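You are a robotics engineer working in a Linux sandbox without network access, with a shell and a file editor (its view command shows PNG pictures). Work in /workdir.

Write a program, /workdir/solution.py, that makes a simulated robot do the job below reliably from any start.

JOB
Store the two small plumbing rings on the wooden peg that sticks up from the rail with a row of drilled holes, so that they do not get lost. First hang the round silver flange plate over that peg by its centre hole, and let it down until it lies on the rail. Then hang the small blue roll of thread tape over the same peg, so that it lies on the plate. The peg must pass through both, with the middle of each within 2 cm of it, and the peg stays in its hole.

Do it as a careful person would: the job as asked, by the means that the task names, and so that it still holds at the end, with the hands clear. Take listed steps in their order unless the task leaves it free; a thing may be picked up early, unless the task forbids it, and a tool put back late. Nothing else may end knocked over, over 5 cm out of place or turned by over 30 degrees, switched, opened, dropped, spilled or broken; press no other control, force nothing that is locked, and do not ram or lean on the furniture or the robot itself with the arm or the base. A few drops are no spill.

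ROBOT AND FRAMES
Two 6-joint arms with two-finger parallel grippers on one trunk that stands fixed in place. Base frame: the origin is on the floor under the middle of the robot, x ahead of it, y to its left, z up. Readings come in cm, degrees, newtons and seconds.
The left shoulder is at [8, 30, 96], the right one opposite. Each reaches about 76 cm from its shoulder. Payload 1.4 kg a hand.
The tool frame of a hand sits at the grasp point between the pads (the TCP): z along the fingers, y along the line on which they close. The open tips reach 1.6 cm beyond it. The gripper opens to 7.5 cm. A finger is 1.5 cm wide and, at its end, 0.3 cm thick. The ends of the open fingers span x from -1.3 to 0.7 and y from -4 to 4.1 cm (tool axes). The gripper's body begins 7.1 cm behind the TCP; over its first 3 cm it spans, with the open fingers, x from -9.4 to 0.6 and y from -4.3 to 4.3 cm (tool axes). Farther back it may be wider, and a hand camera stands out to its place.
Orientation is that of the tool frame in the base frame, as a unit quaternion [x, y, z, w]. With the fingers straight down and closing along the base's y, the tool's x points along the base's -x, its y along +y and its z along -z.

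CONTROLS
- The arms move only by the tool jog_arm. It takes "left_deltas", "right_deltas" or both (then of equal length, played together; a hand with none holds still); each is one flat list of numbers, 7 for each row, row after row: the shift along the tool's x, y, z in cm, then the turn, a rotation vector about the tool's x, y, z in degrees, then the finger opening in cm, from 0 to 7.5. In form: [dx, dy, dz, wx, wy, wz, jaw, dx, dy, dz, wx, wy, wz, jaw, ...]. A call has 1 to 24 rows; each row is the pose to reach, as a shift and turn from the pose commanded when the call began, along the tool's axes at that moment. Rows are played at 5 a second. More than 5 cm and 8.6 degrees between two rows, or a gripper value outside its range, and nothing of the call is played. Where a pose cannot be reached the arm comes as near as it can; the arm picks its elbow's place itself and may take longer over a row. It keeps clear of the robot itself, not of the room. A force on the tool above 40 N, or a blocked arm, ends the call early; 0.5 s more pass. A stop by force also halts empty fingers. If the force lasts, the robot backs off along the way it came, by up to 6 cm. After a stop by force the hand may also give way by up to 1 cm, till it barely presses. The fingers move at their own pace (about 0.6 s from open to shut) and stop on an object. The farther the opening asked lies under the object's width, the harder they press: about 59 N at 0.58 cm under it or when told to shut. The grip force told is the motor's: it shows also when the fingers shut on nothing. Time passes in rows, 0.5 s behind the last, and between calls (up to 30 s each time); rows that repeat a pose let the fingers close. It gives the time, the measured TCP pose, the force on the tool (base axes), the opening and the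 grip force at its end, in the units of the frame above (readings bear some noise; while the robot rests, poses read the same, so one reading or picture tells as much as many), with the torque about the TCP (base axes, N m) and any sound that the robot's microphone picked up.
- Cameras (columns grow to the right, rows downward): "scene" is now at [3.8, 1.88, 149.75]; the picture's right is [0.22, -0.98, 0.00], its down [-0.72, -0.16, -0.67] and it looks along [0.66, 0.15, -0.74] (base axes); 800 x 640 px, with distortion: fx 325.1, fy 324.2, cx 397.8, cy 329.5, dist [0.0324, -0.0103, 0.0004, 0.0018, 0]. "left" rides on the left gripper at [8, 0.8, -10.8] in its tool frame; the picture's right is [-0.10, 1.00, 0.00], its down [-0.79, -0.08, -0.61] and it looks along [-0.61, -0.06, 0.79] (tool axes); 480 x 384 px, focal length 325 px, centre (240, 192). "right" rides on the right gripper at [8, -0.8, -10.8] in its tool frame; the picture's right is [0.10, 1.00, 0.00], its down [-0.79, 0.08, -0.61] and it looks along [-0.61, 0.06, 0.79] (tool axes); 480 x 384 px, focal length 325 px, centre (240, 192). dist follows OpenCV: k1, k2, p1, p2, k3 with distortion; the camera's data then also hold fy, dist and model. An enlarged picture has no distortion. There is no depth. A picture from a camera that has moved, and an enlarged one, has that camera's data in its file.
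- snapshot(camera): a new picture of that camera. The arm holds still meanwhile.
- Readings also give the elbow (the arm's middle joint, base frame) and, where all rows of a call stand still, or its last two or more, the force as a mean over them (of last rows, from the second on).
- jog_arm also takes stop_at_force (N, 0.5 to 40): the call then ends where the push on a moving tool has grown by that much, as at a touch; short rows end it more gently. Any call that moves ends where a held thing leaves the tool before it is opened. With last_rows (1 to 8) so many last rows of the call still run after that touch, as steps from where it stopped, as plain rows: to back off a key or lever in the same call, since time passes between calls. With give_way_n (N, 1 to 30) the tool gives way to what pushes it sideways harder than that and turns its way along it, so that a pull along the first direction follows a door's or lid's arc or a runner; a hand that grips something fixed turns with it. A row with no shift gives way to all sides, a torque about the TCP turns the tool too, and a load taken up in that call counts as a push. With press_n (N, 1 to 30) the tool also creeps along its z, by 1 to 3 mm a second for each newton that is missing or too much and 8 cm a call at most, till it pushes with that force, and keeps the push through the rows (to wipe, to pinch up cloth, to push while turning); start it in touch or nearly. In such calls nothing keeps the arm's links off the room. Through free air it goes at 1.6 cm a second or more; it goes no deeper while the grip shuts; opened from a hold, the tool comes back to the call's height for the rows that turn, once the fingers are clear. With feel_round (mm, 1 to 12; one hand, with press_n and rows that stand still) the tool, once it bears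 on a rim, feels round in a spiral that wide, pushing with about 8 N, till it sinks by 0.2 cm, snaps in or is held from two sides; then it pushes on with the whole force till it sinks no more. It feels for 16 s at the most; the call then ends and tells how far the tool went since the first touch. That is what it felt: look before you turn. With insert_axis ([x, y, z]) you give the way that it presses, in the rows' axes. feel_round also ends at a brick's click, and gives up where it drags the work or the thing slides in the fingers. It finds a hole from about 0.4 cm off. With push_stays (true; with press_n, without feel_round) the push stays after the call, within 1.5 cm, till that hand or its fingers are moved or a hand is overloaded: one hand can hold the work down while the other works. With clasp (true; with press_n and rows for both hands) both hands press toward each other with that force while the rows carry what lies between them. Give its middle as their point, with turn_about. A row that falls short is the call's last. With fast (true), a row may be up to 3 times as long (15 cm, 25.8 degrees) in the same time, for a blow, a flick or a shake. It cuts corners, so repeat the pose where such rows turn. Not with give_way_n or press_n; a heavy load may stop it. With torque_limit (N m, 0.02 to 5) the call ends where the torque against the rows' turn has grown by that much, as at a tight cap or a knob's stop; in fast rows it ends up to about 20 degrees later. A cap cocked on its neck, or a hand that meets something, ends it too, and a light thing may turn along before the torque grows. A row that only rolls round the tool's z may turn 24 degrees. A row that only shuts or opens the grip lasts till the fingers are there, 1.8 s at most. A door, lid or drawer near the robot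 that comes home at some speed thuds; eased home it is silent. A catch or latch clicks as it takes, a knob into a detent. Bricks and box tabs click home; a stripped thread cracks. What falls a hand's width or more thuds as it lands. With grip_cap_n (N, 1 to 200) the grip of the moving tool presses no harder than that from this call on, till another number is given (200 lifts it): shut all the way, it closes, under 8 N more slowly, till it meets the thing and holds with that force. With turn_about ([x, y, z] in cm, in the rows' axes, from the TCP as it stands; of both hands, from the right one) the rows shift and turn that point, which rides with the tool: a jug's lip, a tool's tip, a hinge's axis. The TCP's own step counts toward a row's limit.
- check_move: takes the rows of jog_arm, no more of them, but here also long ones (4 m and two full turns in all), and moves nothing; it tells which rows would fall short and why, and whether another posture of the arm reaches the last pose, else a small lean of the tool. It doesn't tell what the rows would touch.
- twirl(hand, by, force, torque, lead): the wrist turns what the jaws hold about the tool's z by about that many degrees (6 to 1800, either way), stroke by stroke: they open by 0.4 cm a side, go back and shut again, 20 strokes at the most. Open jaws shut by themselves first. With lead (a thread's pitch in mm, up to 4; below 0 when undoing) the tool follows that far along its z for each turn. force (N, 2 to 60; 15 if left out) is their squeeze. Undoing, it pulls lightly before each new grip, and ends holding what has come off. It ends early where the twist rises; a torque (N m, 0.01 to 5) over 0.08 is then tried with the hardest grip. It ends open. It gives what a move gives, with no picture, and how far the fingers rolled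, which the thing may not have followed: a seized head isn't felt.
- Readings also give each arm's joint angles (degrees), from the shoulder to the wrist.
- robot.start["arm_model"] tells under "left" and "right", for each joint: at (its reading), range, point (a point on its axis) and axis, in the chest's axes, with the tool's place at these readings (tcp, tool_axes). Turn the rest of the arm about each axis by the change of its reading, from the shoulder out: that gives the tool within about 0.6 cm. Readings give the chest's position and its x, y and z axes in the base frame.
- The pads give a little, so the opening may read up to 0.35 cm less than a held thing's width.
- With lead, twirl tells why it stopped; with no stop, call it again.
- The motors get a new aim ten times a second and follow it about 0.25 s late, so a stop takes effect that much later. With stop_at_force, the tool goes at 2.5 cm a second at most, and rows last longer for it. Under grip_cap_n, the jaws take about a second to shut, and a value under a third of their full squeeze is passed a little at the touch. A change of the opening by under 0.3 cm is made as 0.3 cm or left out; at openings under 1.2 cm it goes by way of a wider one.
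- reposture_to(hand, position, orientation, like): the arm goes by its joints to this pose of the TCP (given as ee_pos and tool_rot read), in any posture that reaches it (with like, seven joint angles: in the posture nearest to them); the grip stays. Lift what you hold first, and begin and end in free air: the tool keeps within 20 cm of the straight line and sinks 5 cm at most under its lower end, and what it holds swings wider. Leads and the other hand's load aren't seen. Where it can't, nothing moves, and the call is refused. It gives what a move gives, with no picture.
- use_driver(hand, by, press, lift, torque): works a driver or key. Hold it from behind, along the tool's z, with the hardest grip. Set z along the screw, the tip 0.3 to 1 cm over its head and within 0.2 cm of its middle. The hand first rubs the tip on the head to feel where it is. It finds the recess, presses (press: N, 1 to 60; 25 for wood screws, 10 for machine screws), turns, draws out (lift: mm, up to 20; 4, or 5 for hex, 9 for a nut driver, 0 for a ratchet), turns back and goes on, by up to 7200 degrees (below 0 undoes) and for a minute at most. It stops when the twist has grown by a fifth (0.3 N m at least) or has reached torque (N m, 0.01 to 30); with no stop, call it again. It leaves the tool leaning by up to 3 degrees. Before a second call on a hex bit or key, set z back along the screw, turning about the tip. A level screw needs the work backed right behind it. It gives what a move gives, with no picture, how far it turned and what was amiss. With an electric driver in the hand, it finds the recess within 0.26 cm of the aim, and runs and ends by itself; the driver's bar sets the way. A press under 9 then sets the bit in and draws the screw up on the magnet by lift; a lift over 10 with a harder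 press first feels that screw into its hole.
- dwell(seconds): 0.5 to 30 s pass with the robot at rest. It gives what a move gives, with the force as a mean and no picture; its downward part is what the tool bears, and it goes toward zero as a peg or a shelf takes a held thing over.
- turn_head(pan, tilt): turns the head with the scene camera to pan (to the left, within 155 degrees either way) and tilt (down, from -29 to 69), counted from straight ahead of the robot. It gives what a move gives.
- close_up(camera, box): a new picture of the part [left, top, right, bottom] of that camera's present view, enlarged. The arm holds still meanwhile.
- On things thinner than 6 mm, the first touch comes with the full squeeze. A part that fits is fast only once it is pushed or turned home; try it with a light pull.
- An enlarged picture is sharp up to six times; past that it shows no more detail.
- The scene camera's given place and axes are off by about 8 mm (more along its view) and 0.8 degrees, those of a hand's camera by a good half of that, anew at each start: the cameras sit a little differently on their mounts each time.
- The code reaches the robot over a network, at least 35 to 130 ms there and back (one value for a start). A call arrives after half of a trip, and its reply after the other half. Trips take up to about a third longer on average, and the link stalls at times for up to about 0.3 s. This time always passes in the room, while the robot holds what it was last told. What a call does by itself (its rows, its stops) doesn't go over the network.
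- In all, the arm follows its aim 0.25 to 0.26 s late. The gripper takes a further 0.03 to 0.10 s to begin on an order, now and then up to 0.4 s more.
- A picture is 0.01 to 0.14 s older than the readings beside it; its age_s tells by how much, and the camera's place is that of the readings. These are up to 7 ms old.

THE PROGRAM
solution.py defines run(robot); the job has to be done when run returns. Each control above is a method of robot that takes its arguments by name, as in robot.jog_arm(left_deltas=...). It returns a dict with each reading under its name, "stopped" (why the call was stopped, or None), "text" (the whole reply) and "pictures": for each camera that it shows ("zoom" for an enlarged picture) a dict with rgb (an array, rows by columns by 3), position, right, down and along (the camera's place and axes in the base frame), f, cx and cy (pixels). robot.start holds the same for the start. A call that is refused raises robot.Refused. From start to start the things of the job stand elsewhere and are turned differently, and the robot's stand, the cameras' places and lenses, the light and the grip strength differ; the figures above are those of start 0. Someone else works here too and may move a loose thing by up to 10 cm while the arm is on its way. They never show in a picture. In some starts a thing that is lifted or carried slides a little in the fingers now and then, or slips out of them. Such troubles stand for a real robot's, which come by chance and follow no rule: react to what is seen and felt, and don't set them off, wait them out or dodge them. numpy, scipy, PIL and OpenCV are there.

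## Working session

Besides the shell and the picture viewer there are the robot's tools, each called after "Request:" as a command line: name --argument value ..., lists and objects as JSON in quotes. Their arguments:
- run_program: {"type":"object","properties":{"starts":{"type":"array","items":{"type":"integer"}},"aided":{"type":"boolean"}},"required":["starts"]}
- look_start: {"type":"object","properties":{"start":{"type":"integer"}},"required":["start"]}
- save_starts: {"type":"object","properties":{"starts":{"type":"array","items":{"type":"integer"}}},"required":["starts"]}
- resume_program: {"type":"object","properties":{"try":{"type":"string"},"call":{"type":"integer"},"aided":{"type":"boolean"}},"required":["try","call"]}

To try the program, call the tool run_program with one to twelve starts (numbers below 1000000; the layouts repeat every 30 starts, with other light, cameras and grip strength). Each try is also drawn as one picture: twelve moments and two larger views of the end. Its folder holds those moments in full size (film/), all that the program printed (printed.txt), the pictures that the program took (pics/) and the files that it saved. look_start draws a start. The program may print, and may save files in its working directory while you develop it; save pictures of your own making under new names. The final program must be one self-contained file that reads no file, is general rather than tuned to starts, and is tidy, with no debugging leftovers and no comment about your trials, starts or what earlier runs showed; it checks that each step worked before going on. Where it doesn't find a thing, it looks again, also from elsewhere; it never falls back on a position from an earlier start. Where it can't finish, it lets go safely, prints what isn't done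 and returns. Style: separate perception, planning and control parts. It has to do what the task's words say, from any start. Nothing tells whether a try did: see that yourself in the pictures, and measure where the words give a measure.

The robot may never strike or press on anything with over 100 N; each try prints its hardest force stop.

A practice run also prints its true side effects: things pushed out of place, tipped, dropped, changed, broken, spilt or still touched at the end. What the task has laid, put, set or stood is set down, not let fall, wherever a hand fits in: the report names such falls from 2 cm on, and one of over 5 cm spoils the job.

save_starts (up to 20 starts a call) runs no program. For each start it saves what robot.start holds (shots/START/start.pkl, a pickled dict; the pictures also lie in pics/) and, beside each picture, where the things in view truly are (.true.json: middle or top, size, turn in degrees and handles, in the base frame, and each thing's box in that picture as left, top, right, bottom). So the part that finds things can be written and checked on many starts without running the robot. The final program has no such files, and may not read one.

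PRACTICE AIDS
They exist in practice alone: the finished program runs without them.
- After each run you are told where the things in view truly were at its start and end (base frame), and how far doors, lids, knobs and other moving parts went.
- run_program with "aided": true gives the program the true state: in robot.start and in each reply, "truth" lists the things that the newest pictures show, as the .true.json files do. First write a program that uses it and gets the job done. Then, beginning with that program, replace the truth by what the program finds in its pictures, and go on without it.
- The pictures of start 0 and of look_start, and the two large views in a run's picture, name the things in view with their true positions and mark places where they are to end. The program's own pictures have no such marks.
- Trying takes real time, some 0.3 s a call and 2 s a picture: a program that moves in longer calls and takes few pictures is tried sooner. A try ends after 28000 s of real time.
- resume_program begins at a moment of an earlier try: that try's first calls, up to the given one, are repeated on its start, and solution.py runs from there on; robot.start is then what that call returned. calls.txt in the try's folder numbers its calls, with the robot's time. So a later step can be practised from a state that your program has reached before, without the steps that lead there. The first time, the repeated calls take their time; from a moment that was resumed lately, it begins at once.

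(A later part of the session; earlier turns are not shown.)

View /tmp/ma.png

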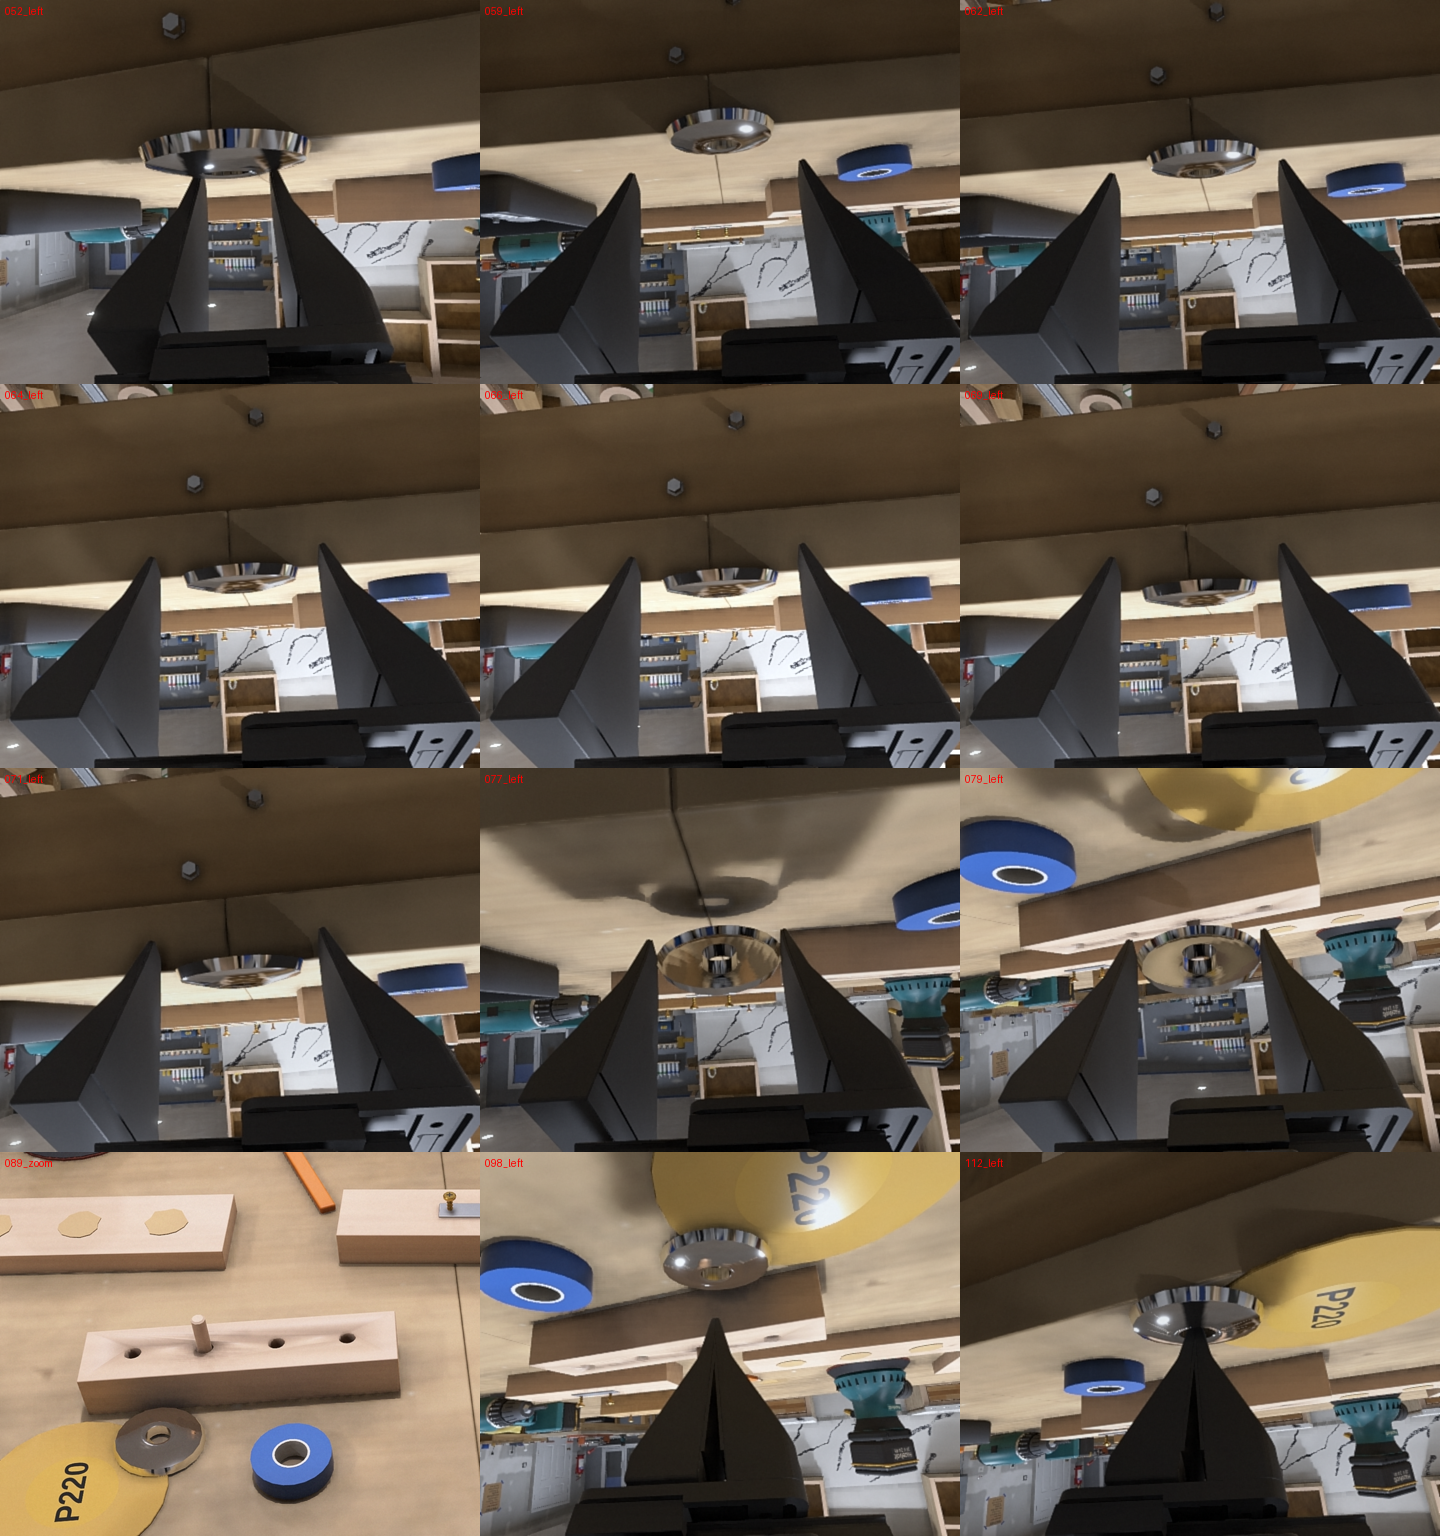

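View /tmp/mb.png

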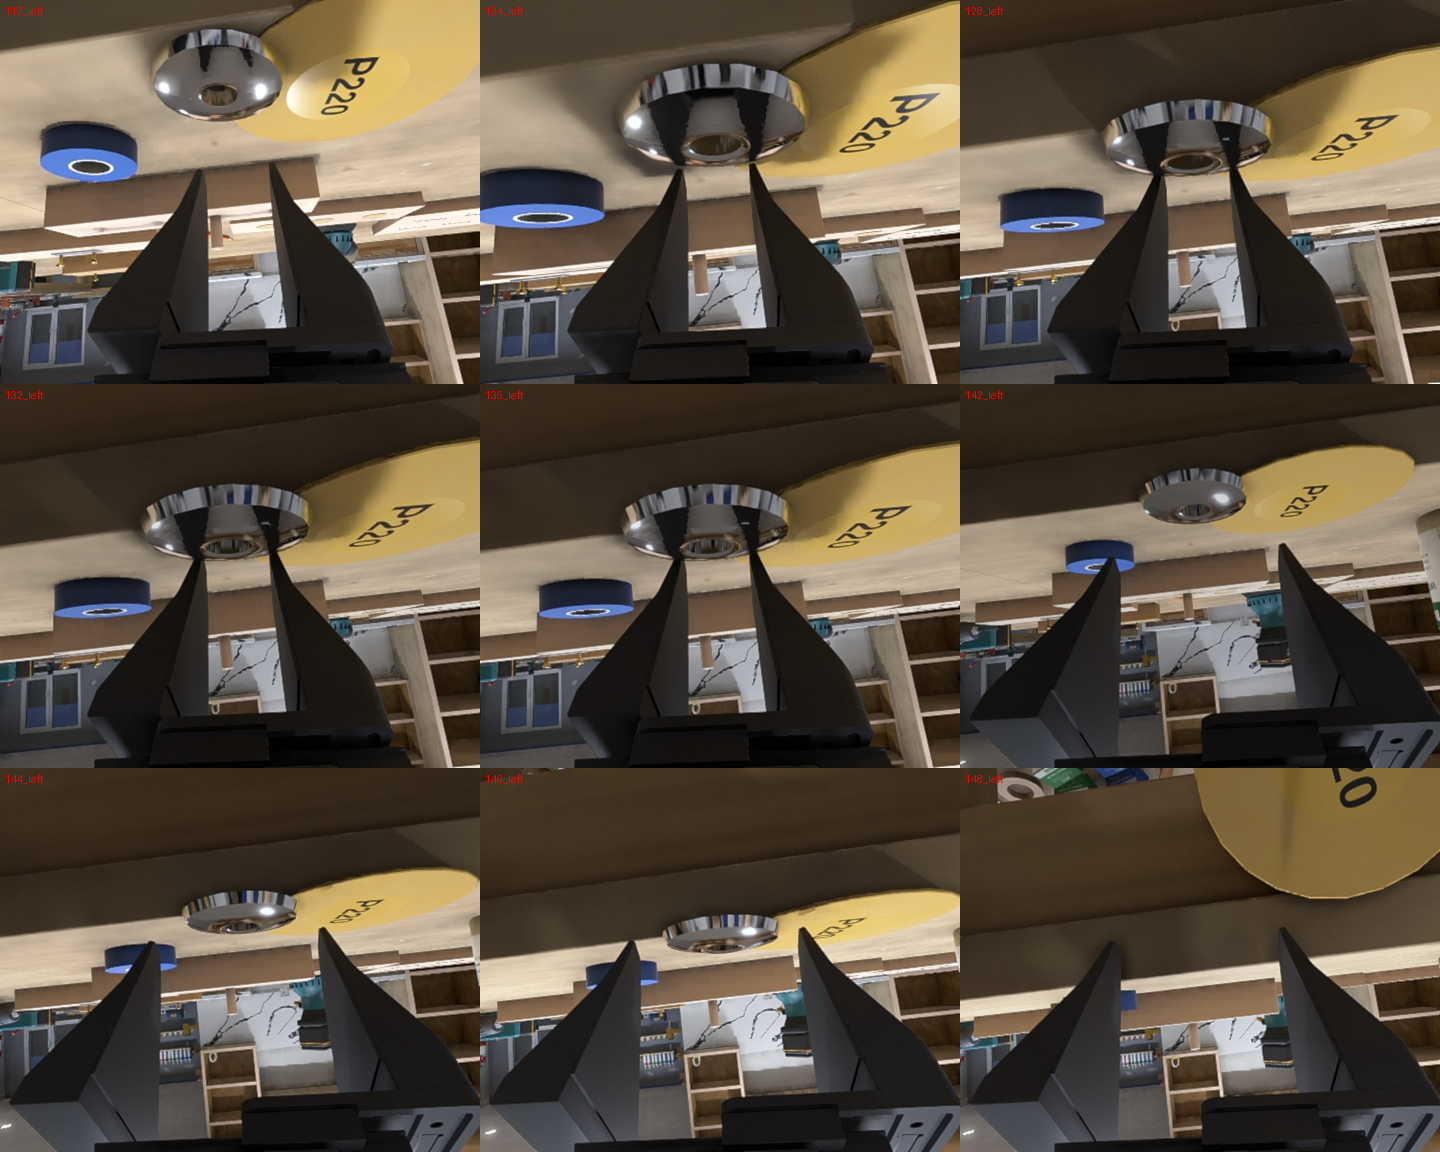

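View /tmp/m.png

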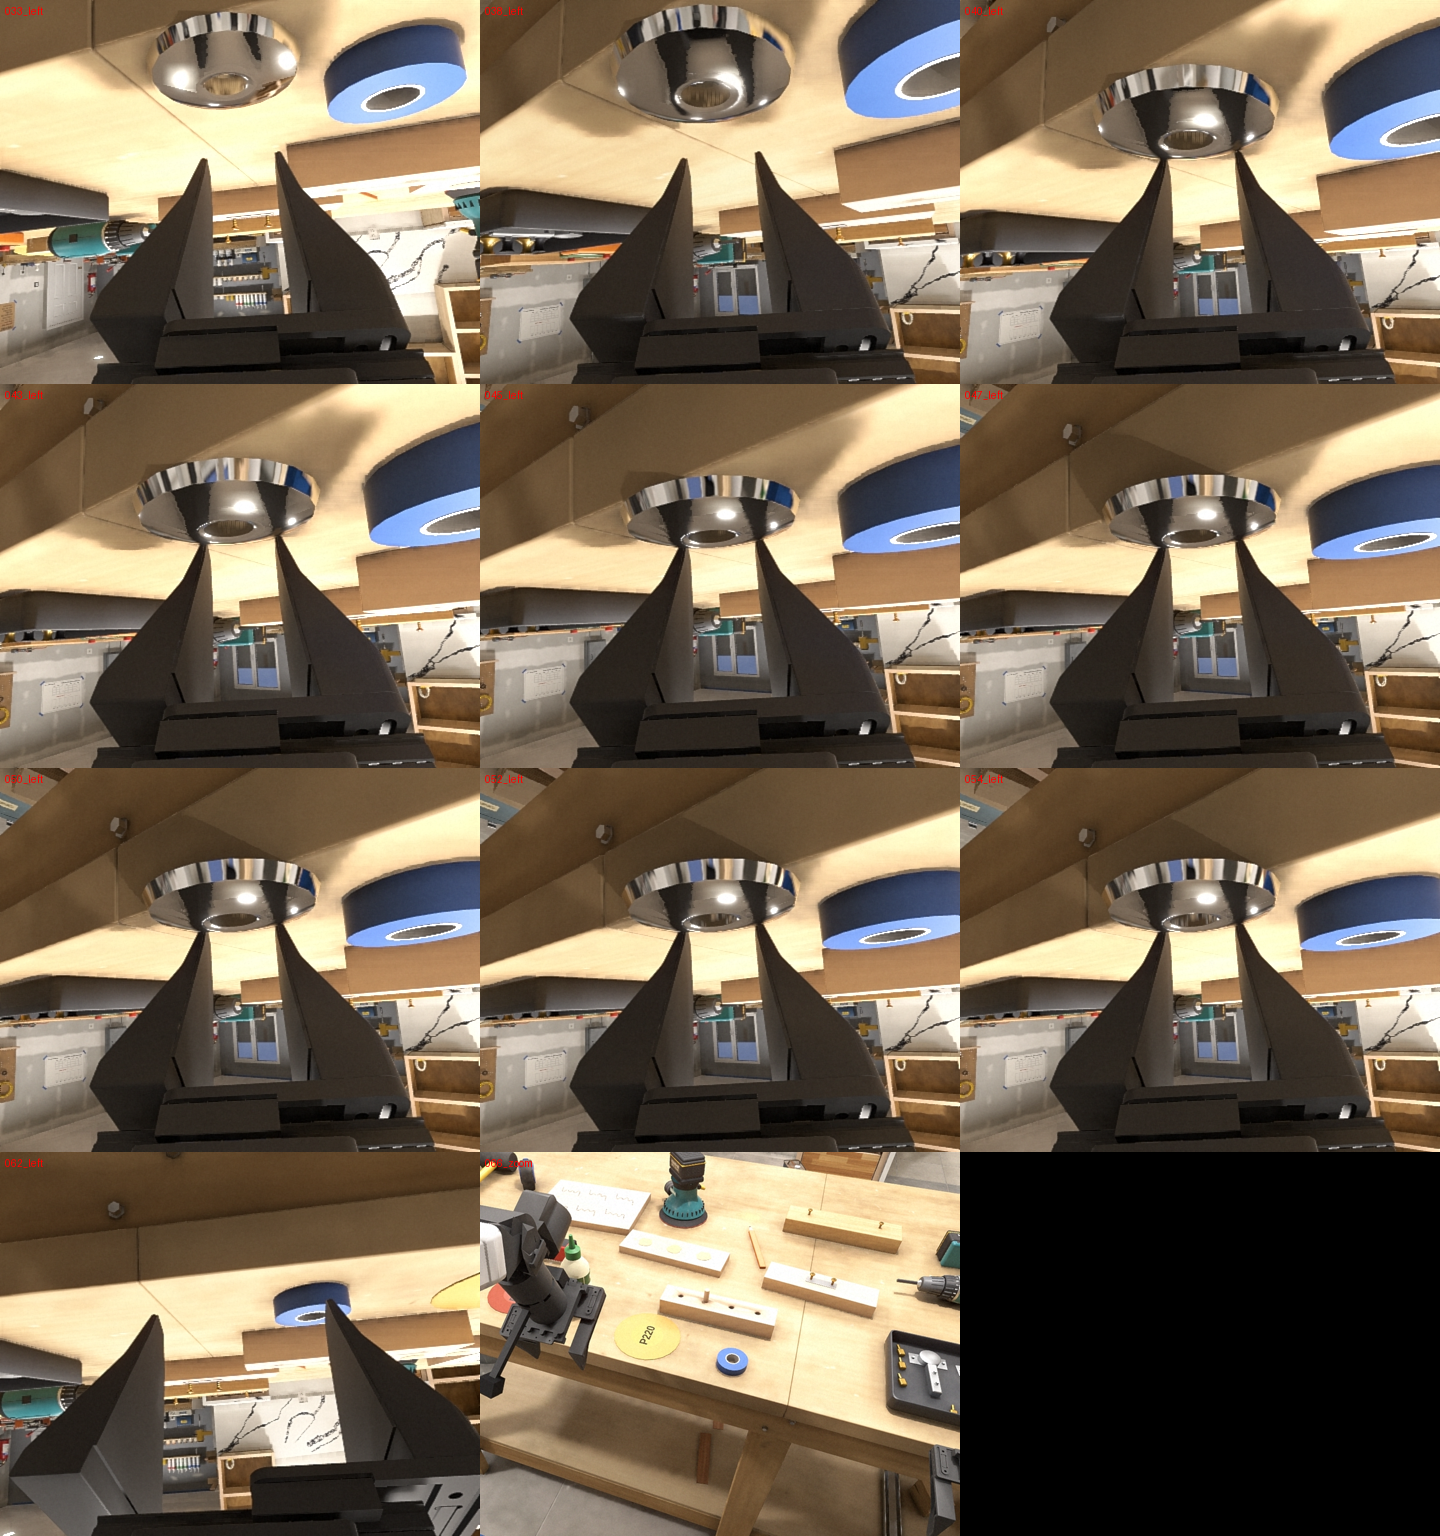

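```bash
cd /workdir && ls && ls runs | sed 's/_start/ /' | awk '{a[$1]=a[$1]" "$2} END{for(k in a) print k,a[k]}' | sort | tr '\n' ';'; echo; for r in $(ls runs | awk -F_ '!s[$1]++' | head -32); do echo "== $r $(wc -l < runs/$r/solution.py)"; head -c 350 runs/$r/printed.txt | head -4; done
```

```text
__pycache__
build.py
cache
dbg.txt
dev.py
devfit.py
devjob.py
devrun.py
e1.py
e2.py
e3.py
e4.py
e5.py
ed.py
exp_carry.py
exp_edge.py
exp_grip.py
exp_lift.py
full_dev.py
good_v1.py
lib.py
list.py
m1.py
mont.py
pics
rep.sh
replay.py
rows.pkl
rows39.npy
runs
sheet.py
shots
sol.py
solution.py
src
src_ctx6
src_pedestal
start0
stub.py
t1.py
t10.py
t11.py
t12.py
t13.py
t14.py
t15.py
t16.py
t17.py
t18.py
t19.py
t2.py
t20.py
t21.py
t22.py
t23.py
t24.py
t25.py
t26.py
t27.py
t28.py
t29.py
t3.py
t30.py
t31.py
t4.py
t40.py
t41.py
t42.py
t43.py
t44.py
t45.py
t46.py
t47.py
t48.py
t49.py
t5.py
t50.py
t6.py
t7.py
t8.py
t9.py
003  0;004  0;005  0;006  0;007  0;008  0;009  0;010  31 32 33 34 39 40 45 47 48 51;011  31 45;012  45;013  33;014  33;015  32;016  32;017  35;018  35;019  35 48;020  35 37 41 42 43;021  42;022  41;023  34 48;024  34 35 37 48;025  34 35 48;026  35;027  35 48;028  0 45;029  34 45;030  31 34 39;031  31 39 48;032  39;033  39;034  60 61 69 75;035  60;036  60 62 63 75;037  62;038  62;039  62;040  63;041  62;042  60;043  60;044  76 77 78 79 80 81 82 83 84 85;045  60;046  90 91 92 93 94 95 96 97 98 99;047  100 101 102 103 104 105 106 107 108 109;
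== 003_start0 30
/workdir/runs/003_start0 ['.link', 'solution.py', 'printed.txt', 'pics'] True
dict_keys(['stopped', 'text', 'time', 'left_ee_pos', 'left_tool_rot', 'left_wrist_force', 'left_ft_torque', 'left_opening', 'left_gripper_force', 'left_joint angles', 'left_elbow', 'right_ee_pos', 'right_tool_rot', 'right_wrist_force', 'right_ft_torque', 'right_opening', == 004_start0 29
t 1.4 cmd [39.71 30.14 98.52] err [-0.08  0.   -0.62] rot [0.  0.7 0. ] F [-4.7, -0.1, -3.7] T [-0.01, -0.08, -0.04] jaw 7.49 0.1 q [0.0, 25.0, 0.0, 74.3, 81.3, 90.4, -0.2] 
t 4.0 cmd [ 47.87   8.64 102.5 ] err [-0.08  0.13 -0.15] rot [ 0.1  1.  -0.3] F [0.4, -0.5, -0.6] T [-0.03, 0.1, 0.0] jaw 7.49 0.1 q [26.8, 9.5, 0.0, 95.7, 25.7, 89.7, 0.2] 
t == 005_start0 18
t 17.1 cmd [54.32  5.35 90.24] err [ 0.73 -0.4   1.76] rot [ 0.3 -3.  -0. ] F [-2.8, 2.0, 2.8] T [0.07, 0.01, 0.0] jaw 7.49 0.0 q [26.9, 29.4, 0.0, 95.3, 2.3, 89.7, 0.0] 
t 17.9 cmd [54.32  5.35 89.74] err [ 0.74 -0.44  2.22] rot [ 0.3 -3.1 -0. ] F [-1.9, 1.0, 5.0] T [-0.17, 0.01, -0.09] jaw 7.49 0.1 q [27.0, 29.5, 0.0, 95.4, 2.1, 89.7, 0.0] 
t 18.== 006_start0 18
t 14.8 cmd [54.32  5.35 90.24] err [ 0.23 -0.18  1.7 ] rot [ 0.4 -1.6 -0.4] F [0.4, 2.1, 8.3] T [-0.15, 0.32, -0.19] jaw 7.49 0.1 q [26.9, 29.0, 0.0, 95.1, 4.3, 89.5, 0.3] 
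t 15.6 cmd [54.32  5.35 89.74] err [ 0.3  -0.2   2.17] rot [ 0.5 -2.  -0.4] F [-1.3, 1.9, 6.6] T [-0.14, 0.25, -0.18] jaw 7.49 0.0 q [26.8, 29.0, 0.0, 95.5, 3.5, 89.2, 0.2] 
t 1== 007_start0 22
t 1.4 cmd [ 39.95 -29.93  98.52] err [-0.13 -0.15 -0.57] rot [0.  0.3 0.1] F [-5.3, 0.0, -3.4] T [-0.04, -0.09, 0.03] jaw 0.0 44.2 q [-0.3, 24.6, 0.0, 74.6, 80.6, 89.5, -0.3] 
t 4.2 cmd [ 44. -12. 102.] err [ 0.09 -0.31 -0.21] rot [0.3 0.6 0.8] F [7.2, 2.8, 3.2] T [-0.06, 0.05, -0.11] jaw 0.0 43.8 q [19.2, 1.0, 0.0, 105.9, 26.7, 71.1, -16.7] 
t 5.6== 008_start0 21
t 15.8 cmd [53.31  5.86 94.  ] err [-0.04  0.1  -0.76] rot [0.3 0.8 0.3] F [-1.7, 0.8, -2.8] T [-0.03, -0.09, -0.05] jaw 7.49 0.1 q [26.7, 29.0, 0.0, 87.4, 19.3, 89.5, 1.0] 
t 16.7 cmd [54.16  5.43 94.  ] err [0.13 0.06 0.54] rot [ 0.2 -1.1  0.2] F [-9.5, 3.7, -1.0] T [-0.02, -0.08, -0.04] jaw 7.49 0.0 q [26.6, 29.7, 0.0, 84.4, 19.8, 89.5, 2.7] 
t == 009_start0 16
t 20.9 cmd [54.16  5.43 90.  ] err [ 0.64 -0.16  2.1 ] rot [ 0.2 -2.8 -0. ] F [-3.0, 1.7, 2.7] T [0.03, 0.05, 0.0] jaw 5.85 4.4 q [26.6, 31.2, 0.0, 88.9, 12.1, 89.6, 2.9] 
{'name': 'pipe flange', 'centre': [55.5, 5.0, 90.5], 'size': [6.2, 6.2, 0.9], 'yaw': 0.0, 'tilt': 0, 'foot_top_z': [90.0, 90.9]}
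t 21.9 cmd [54.16  5.43 90.  ] err [ 0.65 -0.16  == 010_start31 28
t 3.1 cmd [39.7  29.87 98.57] err [-0.1   0.01 -0.31] rot [0.  0.6 0. ] F [-4.8, -0.3, -4.0] T [0.01, -0.1, 0.02] jaw 7.49 0.1 q [0.3, 25.0, 0.0, 73.6, 82.1, 90.1, -0.3] 
t 5.5 cmd [ 52.74   8.36 101.5 ] err [-0.19  0.16  0.35] rot [ 0.2 -0.3 -0.4] F [-5.9, 3.5, -2.1] T [-0.07, 0.0, -0.03] jaw 7.49 0.0 q [24.6, 22.5, 0.0, 77.9, 34.4, 89.5, 0.3] 
t == 011_start31 26
== 012_start45 38
== 013_start33 47
Traceback (most recent call last):
== 014_start33 47
== 015_start32 30
== 016_start32 28
== 017_start35 32
Traceback (most recent call last):
  File "solution.py", line 13, in go
    try: c,ax=j.straddle(PLATE)
              ~~~~~~~~~~^^^^^^^
== 018_start35 32
== 019_start35 36
== 020_start35 33
== 021_start42 31
== 022_start41 31
== 023_start34 3
== 024_start34 3
== 025_start34 3
== 026_start35 2
== 027_start35 2
== 028_start0 3
== 029_start34 3
== 030_start31 3
/workdir/devrun.py:18: RuntimeWarning: invalid value encountered in arccos
  R=H.pose.axes; return np.degrees([np.arccos(-R[2,2]),np.arcsin(R[2,1])])
Traceback (most recent call last):
== 031_start31 3
== 032_start39 10
38.6 [49.58, -2.18, 92.15] [-1.4, 2.0, 0.2] ([48.1, -0.6, 90.5], 0)
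39.4 [49.52, -2.14, 92.12] [-4.4, 4.7, -0.1] ([48.0, -0.5, 90.5], 0)
40.2 [49.59, -2.11, 92.1] [-7.3, 6.2, 0.0] ([47.9, -0.5, 90.4], 1)
40.9 [49.8, -2.18, 92.1] [-7.1, 4.9, 0.9] ([47.9, -0.5, 90.4], 6)
== 033_start39 12
39.2 [48.95, -3.05, 92.21] 6.49 [2.5, -2.7, 0.4] ([48.1, -0.6, 90.5], 0)
43.2 [50.24, -2.42, 95.41] 6.5 [-1.8, 1.6, -1.9] ([48.1, -0.6, 90.5], 0)
== 034_start60 3
```

```bash
cd /workdir && for r in 009_start0 011_start31 012_start45 014_start33 015_start32 016_start32 019_start35 020_start35 021_start42 022_start41; do echo "=== $r"; cat runs/$r/solution.py | cut -c1-200; done | head -330; ls src_pedestal
```

```text
=== 009_start0
import sys; sys.path.insert(0,'/workdir')
from lib import *
def run(robot):
    s=robot.start; A=Arm(robot)
    F=np.array([55,5,90.5])
    A.cp=np.array([54.16,5.43,90.]); A.cR=tool_rot(azim(F),45,-3.3)
    def z():
        r=robot.close_up(camera='left',box=[120,80,360,272]); print(truth(r,'pipe flange'))
    A.cmd(A.cp,jaw=0,grip_cap_n=5);z()
    for k in range(3):
        A.cmd(A.cp)
    z()
    A.cmd(A.cp+[0,0,4],step=1); z()
    A.cmd(A.cp+[0,0,4],step=1); z()
    A.r=robot.dwell(seconds=10); A.show(); z()
    A.r=robot.dwell(seconds=30); A.show(); z()
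=== 011_start31
import sys; sys.path.insert(0,'/workdir')
from lib import Rec,tool_rot,azim,truth
from sol import *
def run(robot):
    robot=Rec(robot)
    try: go(robot)
    finally: robot.save()
def go(robot):
    s=robot.start; A=Arm(robot,'left'); out=open('dbg.txt','w')
    P=np.array(truth(s,'joining peg')['centre'])
    for jaw in (7.5,5.5,3,7.5):
        A.jaw=jaw; A.play([A.command]*4)
        robot.tag='fingers'
        robot.close_up(camera='left',box=[80,64,400,320])
    def mv(T,**kw):
        A.move(T,**kw); print(T.origin.round(2),'err',T.step_to(A.pose).round(2),'lo',A.lag[-1].round(2),'hi',A.lag[1].round(2),A.angles,A.reply['stopped'] or '',file=out)
    mv(A.pose.shifted([0,0,12]))
    R=tool_rot(azim(P),55 if P[0]>67 else 47)
    T=Pose(P+[-1,0,7],R)
    mv(T.shifted([-6,0,1])); mv(T.shifted([0,0,-1.5])); mv(T)
    rng=np.random.default_rng(0)
    for k in range(12):
        U=T.moved(rng.normal(size=6)*[.25,.25,.25,.5,.5,.5])
        print(file=out)
        for j in range(3): mv(U)
    out.close()
=== 012_start45
import sys; sys.path.insert(0,'/workdir')
from lib import Rec,tool_rot,azim,truth
from sol import *
np.set_printoptions(linewidth=200,suppress=True)
def run(robot):
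    robot=Rec(robot)
    try: go(robot)
    finally: robot.save()
def go(robot):
    s=robot.start; A=Arm(robot,'left'); out=open('dbg.txt','w')
    P=np.array(truth(s,'joining peg')['centre'])
    for jaw in (7.5,5.5,3,7.5):
        A.jaw=jaw; A.play([A.command]*4)
        robot.tag='fingers'
        robot.close_up(camera='left',box=[80,64,400,320])
    def line(a,b,n): return [a.moved(a.step_to(b)*k/n) for k in range(1,n+1)]
    def mv(L,tag=''):
        A.play(L); print(tag,'err',A.command.step_to(A.pose).round(2),A.angles,A.reply['stopped'] or '',file=out)
    mv(line(A.command,A.command.shifted([0,0,12]),4))
    R=tool_rot(azim(P),56 if P[0]>67 else 47)
    T=Pose(P+[-1,0,6.5],R)
    mv(line(A.command,T,14))
    rng=np.random.default_rng(0)
    for mode in 'AB':
      for k in range(7):
        U=T.moved(rng.normal(size=6)*[.25,.25,.15,.5,.5,.5])
        top=U.shifted([0,0,3])
        L=line(A.command,top,4)+line(top,U,12)
        if mode=='B':
            for j in range(10):
                a=(1-j/10)*[1,1,-1,-1][j%4]
                L[2+j]=L[2+j].moved(np.r_[R[:,1]*.6*a,R[:,2]*1.0*a])
        mv(L,mode)
        mv(line(U,U.shifted([0,0,-.6]),3),'    ')
        mv(line(A.command,U.shifted([0,0,-1.8]),4),'    ')
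    for d in [.15]*6+[-.15]*8:
        mv([A.command.shifted(R[:,1]*d)],'lat')
    out.close()
=== 014_start33
import sys,time; sys.path.insert(0,'/workdir')
from lib import Rec,truth
from sol import *
np.set_printoptions(linewidth=200,suppress=True,precision=2)
def run(robot):
    robot=Rec(robot)
    try: go(robot)
    finally: robot.save()
def go(robot):
    s=robot.start; H=Hand(robot,'left'); out=open('dbg.txt','w',1)
    def P(*a): print(*a,file=out)
    P(H.calibrate())
    ring=Pose(np.array(truth(s,'pipe flange')['centre'])*[1,1,0]+[0,0,90])
    az=heading_of(ring.origin-H.kinematics.shoulder); rad=turn(az*UP)[:,0]; lat=turn(az*UP)[:,1]
    H.travel(H.pose.shifted([0,0,11]))
    H.travel(tips_at(ring.origin-6*rad+8*UP,tool_axes(az,47)),tips_at(ring.origin-2*rad+4*UP,tool_axes(az,47)),pace=3)
    def see(sp):
        v=H.look(); f=locate(FLANGE,[v],ring,sp,guesses=60 if sp[0]>1 else 25,finalists=10 if sp[0]>1 else 4); return f
    def rel(p): 
        d=H.pose.place(TIP)-p.origin; return np.array([d@rad,d@lat,d[2]])
    def tr():
        t=truth(robot.log[-1][2],'pipe flange'); return (t['centre'],t['tilt']) if t else None
    f=see([1.5,1.5,1.5,3,3,.1]); ring=H.level_by(f.pose); P('first',round(f.support,2),ring.origin,turn_vector(H.skew))
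    for cap,press,fwd,tilt in TRIALS:
        ax=tool_axes(az,tilt); robot.tag=f'{cap} {press} {fwd} {tilt}'; P('TRIAL',robot.tag)
        for h in (2.5,1.2,.3):
            H.nudge(tips_at(ring.origin+h*UP+fwd*rad,ax))
            if h>2: H.nudge(tips_at(ring.origin+2*UP+fwd*rad,ax))
            f=see([.4,.4,.5,1.5,1.5,.1]); ring=H.level_by(f.pose)
            P('  h',h,round(f.support,2),rel(ring),'rot',turn_vector(ax.T@H.pose.axes),ring.origin)
        H.nudge(tips_at(ring.origin-press*UP+fwd*rad,ax))
        f=see([.3,.3,.3,1,1,.1]); P('  down',round(f.support,2),rel(f.pose),'rot',turn_vector(ax.T@H.pose.axes),f.pose.origin,tr())
        H.grip(0,cap); H.grip(0,cap)
        f=see([.4,.4,.3,2,2,.1]); P('  shut',round(f.support,2),rel(f.pose),round(f.pose.lean,1),H.reading('opening'),H.reading('gripper_force'),f.pose.origin,tr())
        held=H.pose.inverse()@f.pose; low=H.pose
        H.nudge(H.pose.shifted(3.5*UP+press*UP))
        ring0=ring; ring=H.pose@held
        f=see([.4,.4,.4,3,3,.1]); P('  up  ',round(f.support,2),rel(f.pose),round(f.pose.lean,1),H.reading('opening'),f.pose.origin,tr())
        if H.reading('opening')>5:
            a=H.command
            H._follow([a.shifted(3*lat),a.shifted(-2*lat),a],1.5); H._play([H.command]*24); ring=H.pose@held
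            f=see([.4,.4,.4,3,3,.1]); P('  shook',round(f.support,2),rel(f.pose),round(f.pose.lean,1),H.reading('opening'),f.pose.origin,tr())
            for k in range(2): H.nudge(low.shifted(-.1*UP))
        H.grip(7.5); ring=ring0
        H.travel(tips_at(ring.origin-1*rad+5*UP,ax))
        f=see([1.5,1.5,1.5,2,2,.1]); ring=H.level_by(f.pose)
TRIALS=[(5,.2,0,46),(10,.2,0,46),(3,.2,0,46),(20,.2,0,46),(5,1,0,46)]
=== 015_start32
import sys; sys.path.insert(0,'/workdir')
from devrun import *
def run(robot):
    robot=Rec(robot)
    try: go(robot)
    finally: robot.save()
class J(Job):
    def see_lying(s,ring,*a):
        try: c=Job.see_lying(s,ring,*a)
        except Setback: P('   lost',loc.last.support); raise
        P('   see',round(loc.last.support,2),rel(s.hand,c),tilt_roll(s.hand)); return c
def go(robot):
    j=J(robot); H=j.hand; H.calibrate(); j.survey(); P(j.scene_error,turn_vector(H.skew),j.layout.peg.origin,[p.origin for p in j.layout.rings.values()])
    for cap,press,fwd in TRIALS:
        robot.tag=f'{cap} {press} {fwd}'; P('TRIAL',robot.tag)
        try: c,ax=j.straddle(PLATE)
        except Setback: j.survey(); c,ax=j.straddle(PLATE)
        def see(tag,exp,sh,le):
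            p=find_ring(H.look(),PLATE,exp,sh,le)
            P(' ',tag,round(loc.last.support,2),rel(H,loc.last.pose.origin),round(loc.last.pose.lean,1),tilt_roll(H),H.reading('opening'),H.reading('gripper_force'),H.pose.origin,tr(robot,'pipe flange
            return loc.last.pose
        H.nudge(tips_at(c-press*UP+fwd*ahead(ax),ax)); p=see('down',Pose(c),.4,1)
        H.grip(0,cap); H.grip(0,cap); p=see('shut',p,.4,2); held=H.pose.inverse()@p; low=H.pose
        H.nudge(H.pose.shifted((3.5+press)*UP)); see('up  ',H.pose@held,.4,2.4)
        if H.reading('opening')>5:
            a=H.command; lat=ax[:,1]
            H._follow([a.shifted(3*lat),a.shifted(-2*lat),a],1.5); H._play([H.command]*24); see('shook',H.pose@held,.4,2.4)
            for k in range(2): H.nudge(low.shifted(-.1*UP))
        H.grip(7.5)
TRIALS=[(5,.2,0),(10,.2,0),(3,.2,0),(20,.2,0),(5,1,0)]
=== 016_start32
import sys; sys.path.insert(0,'/workdir')
from devrun import *
def run(robot):
    robot=Rec(robot)
    try: go(robot)
    finally: robot.save()
def go(robot):
    j=Job(robot); H=j.hand; H.calibrate(); j.survey()
    for cap,press,fwd in TRIALS:
        robot.tag=f'{cap} {press} {fwd}'; P('TRIAL',robot.tag)
        try: c,ax=j.straddle(PLATE)
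        except Setback: j.survey(); c,ax=j.straddle(PLATE)
        def see(tag,exp,sh,le):
            p=find_ring(H.look(),PLATE,exp,sh,le)
            P(' ',tag,round(loc.last.support,2),rel(H,loc.last.pose.origin),round(loc.last.pose.lean,1),tilt_roll(H),H.reading('opening'),H.reading('gripper_force'),H.reading('wrist_force'),tr(robot,'
            return loc.last.pose
        H.nudge(tips_at(c-press*UP+fwd*ahead(ax),ax)); H.grip(6.6); p=see('down',Pose(c),.4,1)
        H.grip(0,cap); p=see('shut',p,.4,2); held=H.pose.inverse()@p; low=H.pose
        H.nudge(H.pose.shifted((2.5+press)*UP),pace=.2); see('up  ',H.pose@held,.4,2.4)
        o=[]
        for f in (6,7,8,10,12,15,20,30):
            if H.reading('opening')>5 and f>cap: H.grip(0,f); o.append((f,H.reading('opening'),H.reading('gripper_force')))
        P('  ',o)
        if H.reading('opening')>5:
            see('hard',H.pose@held,.4,2.4)
            for k in range(2): H.nudge(low.shifted(-.1*UP))
        H.grip(7.5)
TRIALS=[(5,0,0),(5,0,-.3),(5,0,-.6),(5,0.3,-.3),(7,0,-.3),(7,0,-.6),(5,0,-1),(7,0.3,-.6),(5,0,.3),(12,0,-.4)]
=== 019_start35
import sys; sys.path.insert(0,'/workdir')
from devrun import *
def run(robot):
    robot=Rec(robot)
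    try: go(robot)
    finally: robot.save()
class J(Job):
    def __init__(s,robot): Job.__init__(s,robot); s.R=robot
    def st(s): H=s.hand; return f"t{H.reply['time']} tr{tilt_roll(H)} op{H.reading('opening')} {H.reading('gripper_force')}N el{H.reading('joint angles')[3]}"
    def see_lying(s,ring,*a):
        try: c=Job.see_lying(s,ring,*a)
        except Setback: P('   lost',loc.last.support); raise
        return c
    def straddle(s,ring):
        c,ax=Job.straddle(s,ring); P('straddle',ring.name,rel(s.hand,c),s.st()); return c,ax
    def seize(s,ring):
        ok=Job.seize(s,ring); P('seize',ok,s.st(),ok and rel(s.hand,s.hand.pose.place(s.held.origin))); return ok
    def see_held(s,v):
        Job.see_held(s,v); s.sup=loc.last.support
    def see_both(s,*a):
        o=Job.see_both(s,*a); t=tr(s.R,TN[s.ring.name]); g=tr(s.R,'joining peg')
        P('  both',o,'true',t and g and np.array(t[0])-g[0]+[0,0,.3-s.ring.shape.height/2],t and t[1],'lean %.1f sup %.2f %.2f'%((s.hand.pose@s.held).lean,s.sup,loc.last.support),s.st()); return o
    def inspect(s,*a):
        Job.inspect(s,*a); P('inspect',[(r.name,s.layout.rings[r].origin-s.layout.peg.origin) for r in s.stored],round(loc.last.support,2),s.layout.peg.origin,turn_vector(s.hand.skew))
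def go(robot):
    j=J(robot); H=j.hand; H.calibrate()
    for k in range(3):
        try:
            j.survey()
            for ring in RINGS:
                if ring not in j.stored: j.store(ring)
            break
        except Setback as e:
            P('SETBACK',e,j.st()); 
            if j.ring: j.release()
    j.park()
=== 020_start35
import sys; sys.path.insert(0,'/workdir')
from devrun import *
def run(robot):
    robot=Rec(robot)
    try: go(robot)
    finally: robot.save()
def go(robot):
    j=Job(robot); H=j.hand; H.calibrate(); j.survey()
    for ring in (ROLL,ROLL,PLATE,PLATE,PLATE,PLATE):
        o=''
        try:
            for k in range(6):
                try: ok=j.seize(ring)
                except Setback: o+='moved '; j.survey(); continue
                if ok: break
                o+='x '
            else: P(ring.name[:6],o); continue
            o+=f"op{H.reading('opening')} {H.reading('gripper_force')}N tilt{tilt_roll(H)[0]:.0f} "
            h0=j.held; a=H.command; c=j.layout.rings[ring].origin
            for pace in (.4,1.2,2.0):
                t0=H.reply['time']
                H._follow([a.shifted([0,0,1.5]),a.shifted([1.5,2,1.5]),a.shifted([1.5,-3,1.5]),a.shifted([0,0,4 if ring is ROLL else 1.5]),a],pace)
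                if not j.holds(ring): o+=f"LOST pace {pace} after {H.reply['time']-t0:.1f} {H.reply['stopped']}"; break
                j.see_held(H.look()); d=h0.step_to(j.held); o+=f"[{np.linalg.norm(d[:3]):.2f} {np.linalg.norm(d[3:5]):.0f} {H.reading('opening')}] "
            else:
                for k in range(2): H.nudge(holding_at(c,H.pose.axes,j.held))
            j.release()
            t=tr(robot,TN[ring.name])
        except Setback as e:
            o+=str(e)
            if j.ring: j.release()
            j.survey()
        P(ring.name[:6],o)
=== 021_start42
import sys; sys.path.insert(0,'/workdir')
from devrun import *
def run(robot):
    robot=Rec(robot)
    try: go(robot)
    finally: robot.save()
def go(robot):
    j=Job(robot); H=j.hand; H.calibrate(); j.survey()
    for cap,press,draw in TRIALS:
        robot.tag=f'{cap} {press} {draw}'; P('TRIAL',robot.tag)
        try:
            try: c,ax=j.straddle(PLATE)
            except Setback: j.survey(); c,ax=j.straddle(PLATE)
        except Setback: P('lost'); j.survey(); continue
        def see(tag,exp,sh,le):
            p=find_ring(H.look(),PLATE,exp,sh,le)
            P(' ',tag,round(loc.last.support,2),rel(H,loc.last.pose.origin),round(loc.last.pose.lean,1),tilt_roll(H),H.reading('opening'),H.reading('gripper_force'),H.reading('wrist_force'),tr(robot,'
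            return loc.last.pose
        H.nudge(tips_at(c-press*UP-draw*ahead(ax),ax)); H.grip(6.6)
        H.grip(0,cap); p=see('shut',Pose(c),.4,2); held=H.pose.inverse()@p; low=H.pose
        o=[]
        if H.reading('opening')>5:
            H.nudge(H.pose.shifted((2.5+press)*UP+(draw+.3)*ahead(ax)),pace=.4); see('up  ',H.pose@held,.4,2.4)
        for f in (10,15,20,30,45,200):
            if H.reading('opening')>5 and f>cap: H.grip(0,f); o.append((f,H.reading('opening'),H.reading('gripper_force')))
        P('  ',o)
        if H.reading('opening')>5:
            see('hard',H.pose@held,.4,2.4)
            for k in range(2): H.nudge(low.shifted(-.1*UP))
        H.grip(7.5); H.nudge(H.pose.shifted(2*UP))
TRIALS=[(5,1.5,1.0),(5,3,1.7),(12,3,1.7),(25,3,1.7),(7,3,2.5),(12,1.5,1),(200,3,1.7),(7,3,1.2)]
=== 022_start41
import sys; sys.path.insert(0,'/workdir')
from devrun import *
def run(robot):
    robot=Rec(robot)
    try: go(robot)
    finally: robot.save()
def go(robot):
    j=Job(robot); H=j.hand; H.calibrate(); j.survey()
    for cap,press,draw in TRIALS:
        robot.tag=f'{cap} {press} {draw}'; P('TRIAL',robot.tag)
        try:
            try: c,ax=j.straddle(PLATE)
            except Setback: j.survey(); c,ax=j.straddle(PLATE)
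        except Setback: P('lost'); j.survey(); continue
        def see(tag,exp,sh,le):
            p=find_ring(H.look(),PLATE,exp,sh,le)
            P(' ',tag,round(loc.last.support,2),rel(H,loc.last.pose.origin),round(loc.last.pose.lean,1),tilt_roll(H),H.reading('opening'),H.reading('gripper_force'),H.reading('wrist_force'),tr(robot,'
            return loc.last.pose
        H.nudge(tips_at(c-press*UP-draw*ahead(ax),ax)); H.grip(6.6)
        H.grip(0,cap); p=see('shut',Pose(c),.4,2); held=H.pose.inverse()@p; low=H.pose
        o=[]
        if H.reading('opening')>5:
            H.nudge(H.pose.shifted((2.5+press)*UP+(draw+.3)*ahead(ax)),pace=.4); see('up  ',H.pose@held,.4,2.4)
        for f in (10,15,20,30,45,200):
            if H.reading('opening')>5 and f>cap: H.grip(0,f); o.append((f,H.reading('opening'),H.reading('gripper_force')))
        P('  ',o)
        if H.reading('opening')>5:
            see('hard',H.pose@held,.4,2.4)
            for k in range(2): H.nudge(low.shifted(-.1*UP))
        H.grip(7.5); H.nudge(H.pose.shifted(2*UP))
TRIALS=[(5,1.5,1.0),(5,3,1.7),(12,3,1.7),(25,3,1.7),(7,3,2.5),(12,1.5,1),(200,3,1.7),(7,3,1.2)]
p0_head.py
p1_geometry.py
p2_shapes.py
p3_fit.py
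p4_find.py
p5_plan.py
p6_arm.py
p7_job.py
```

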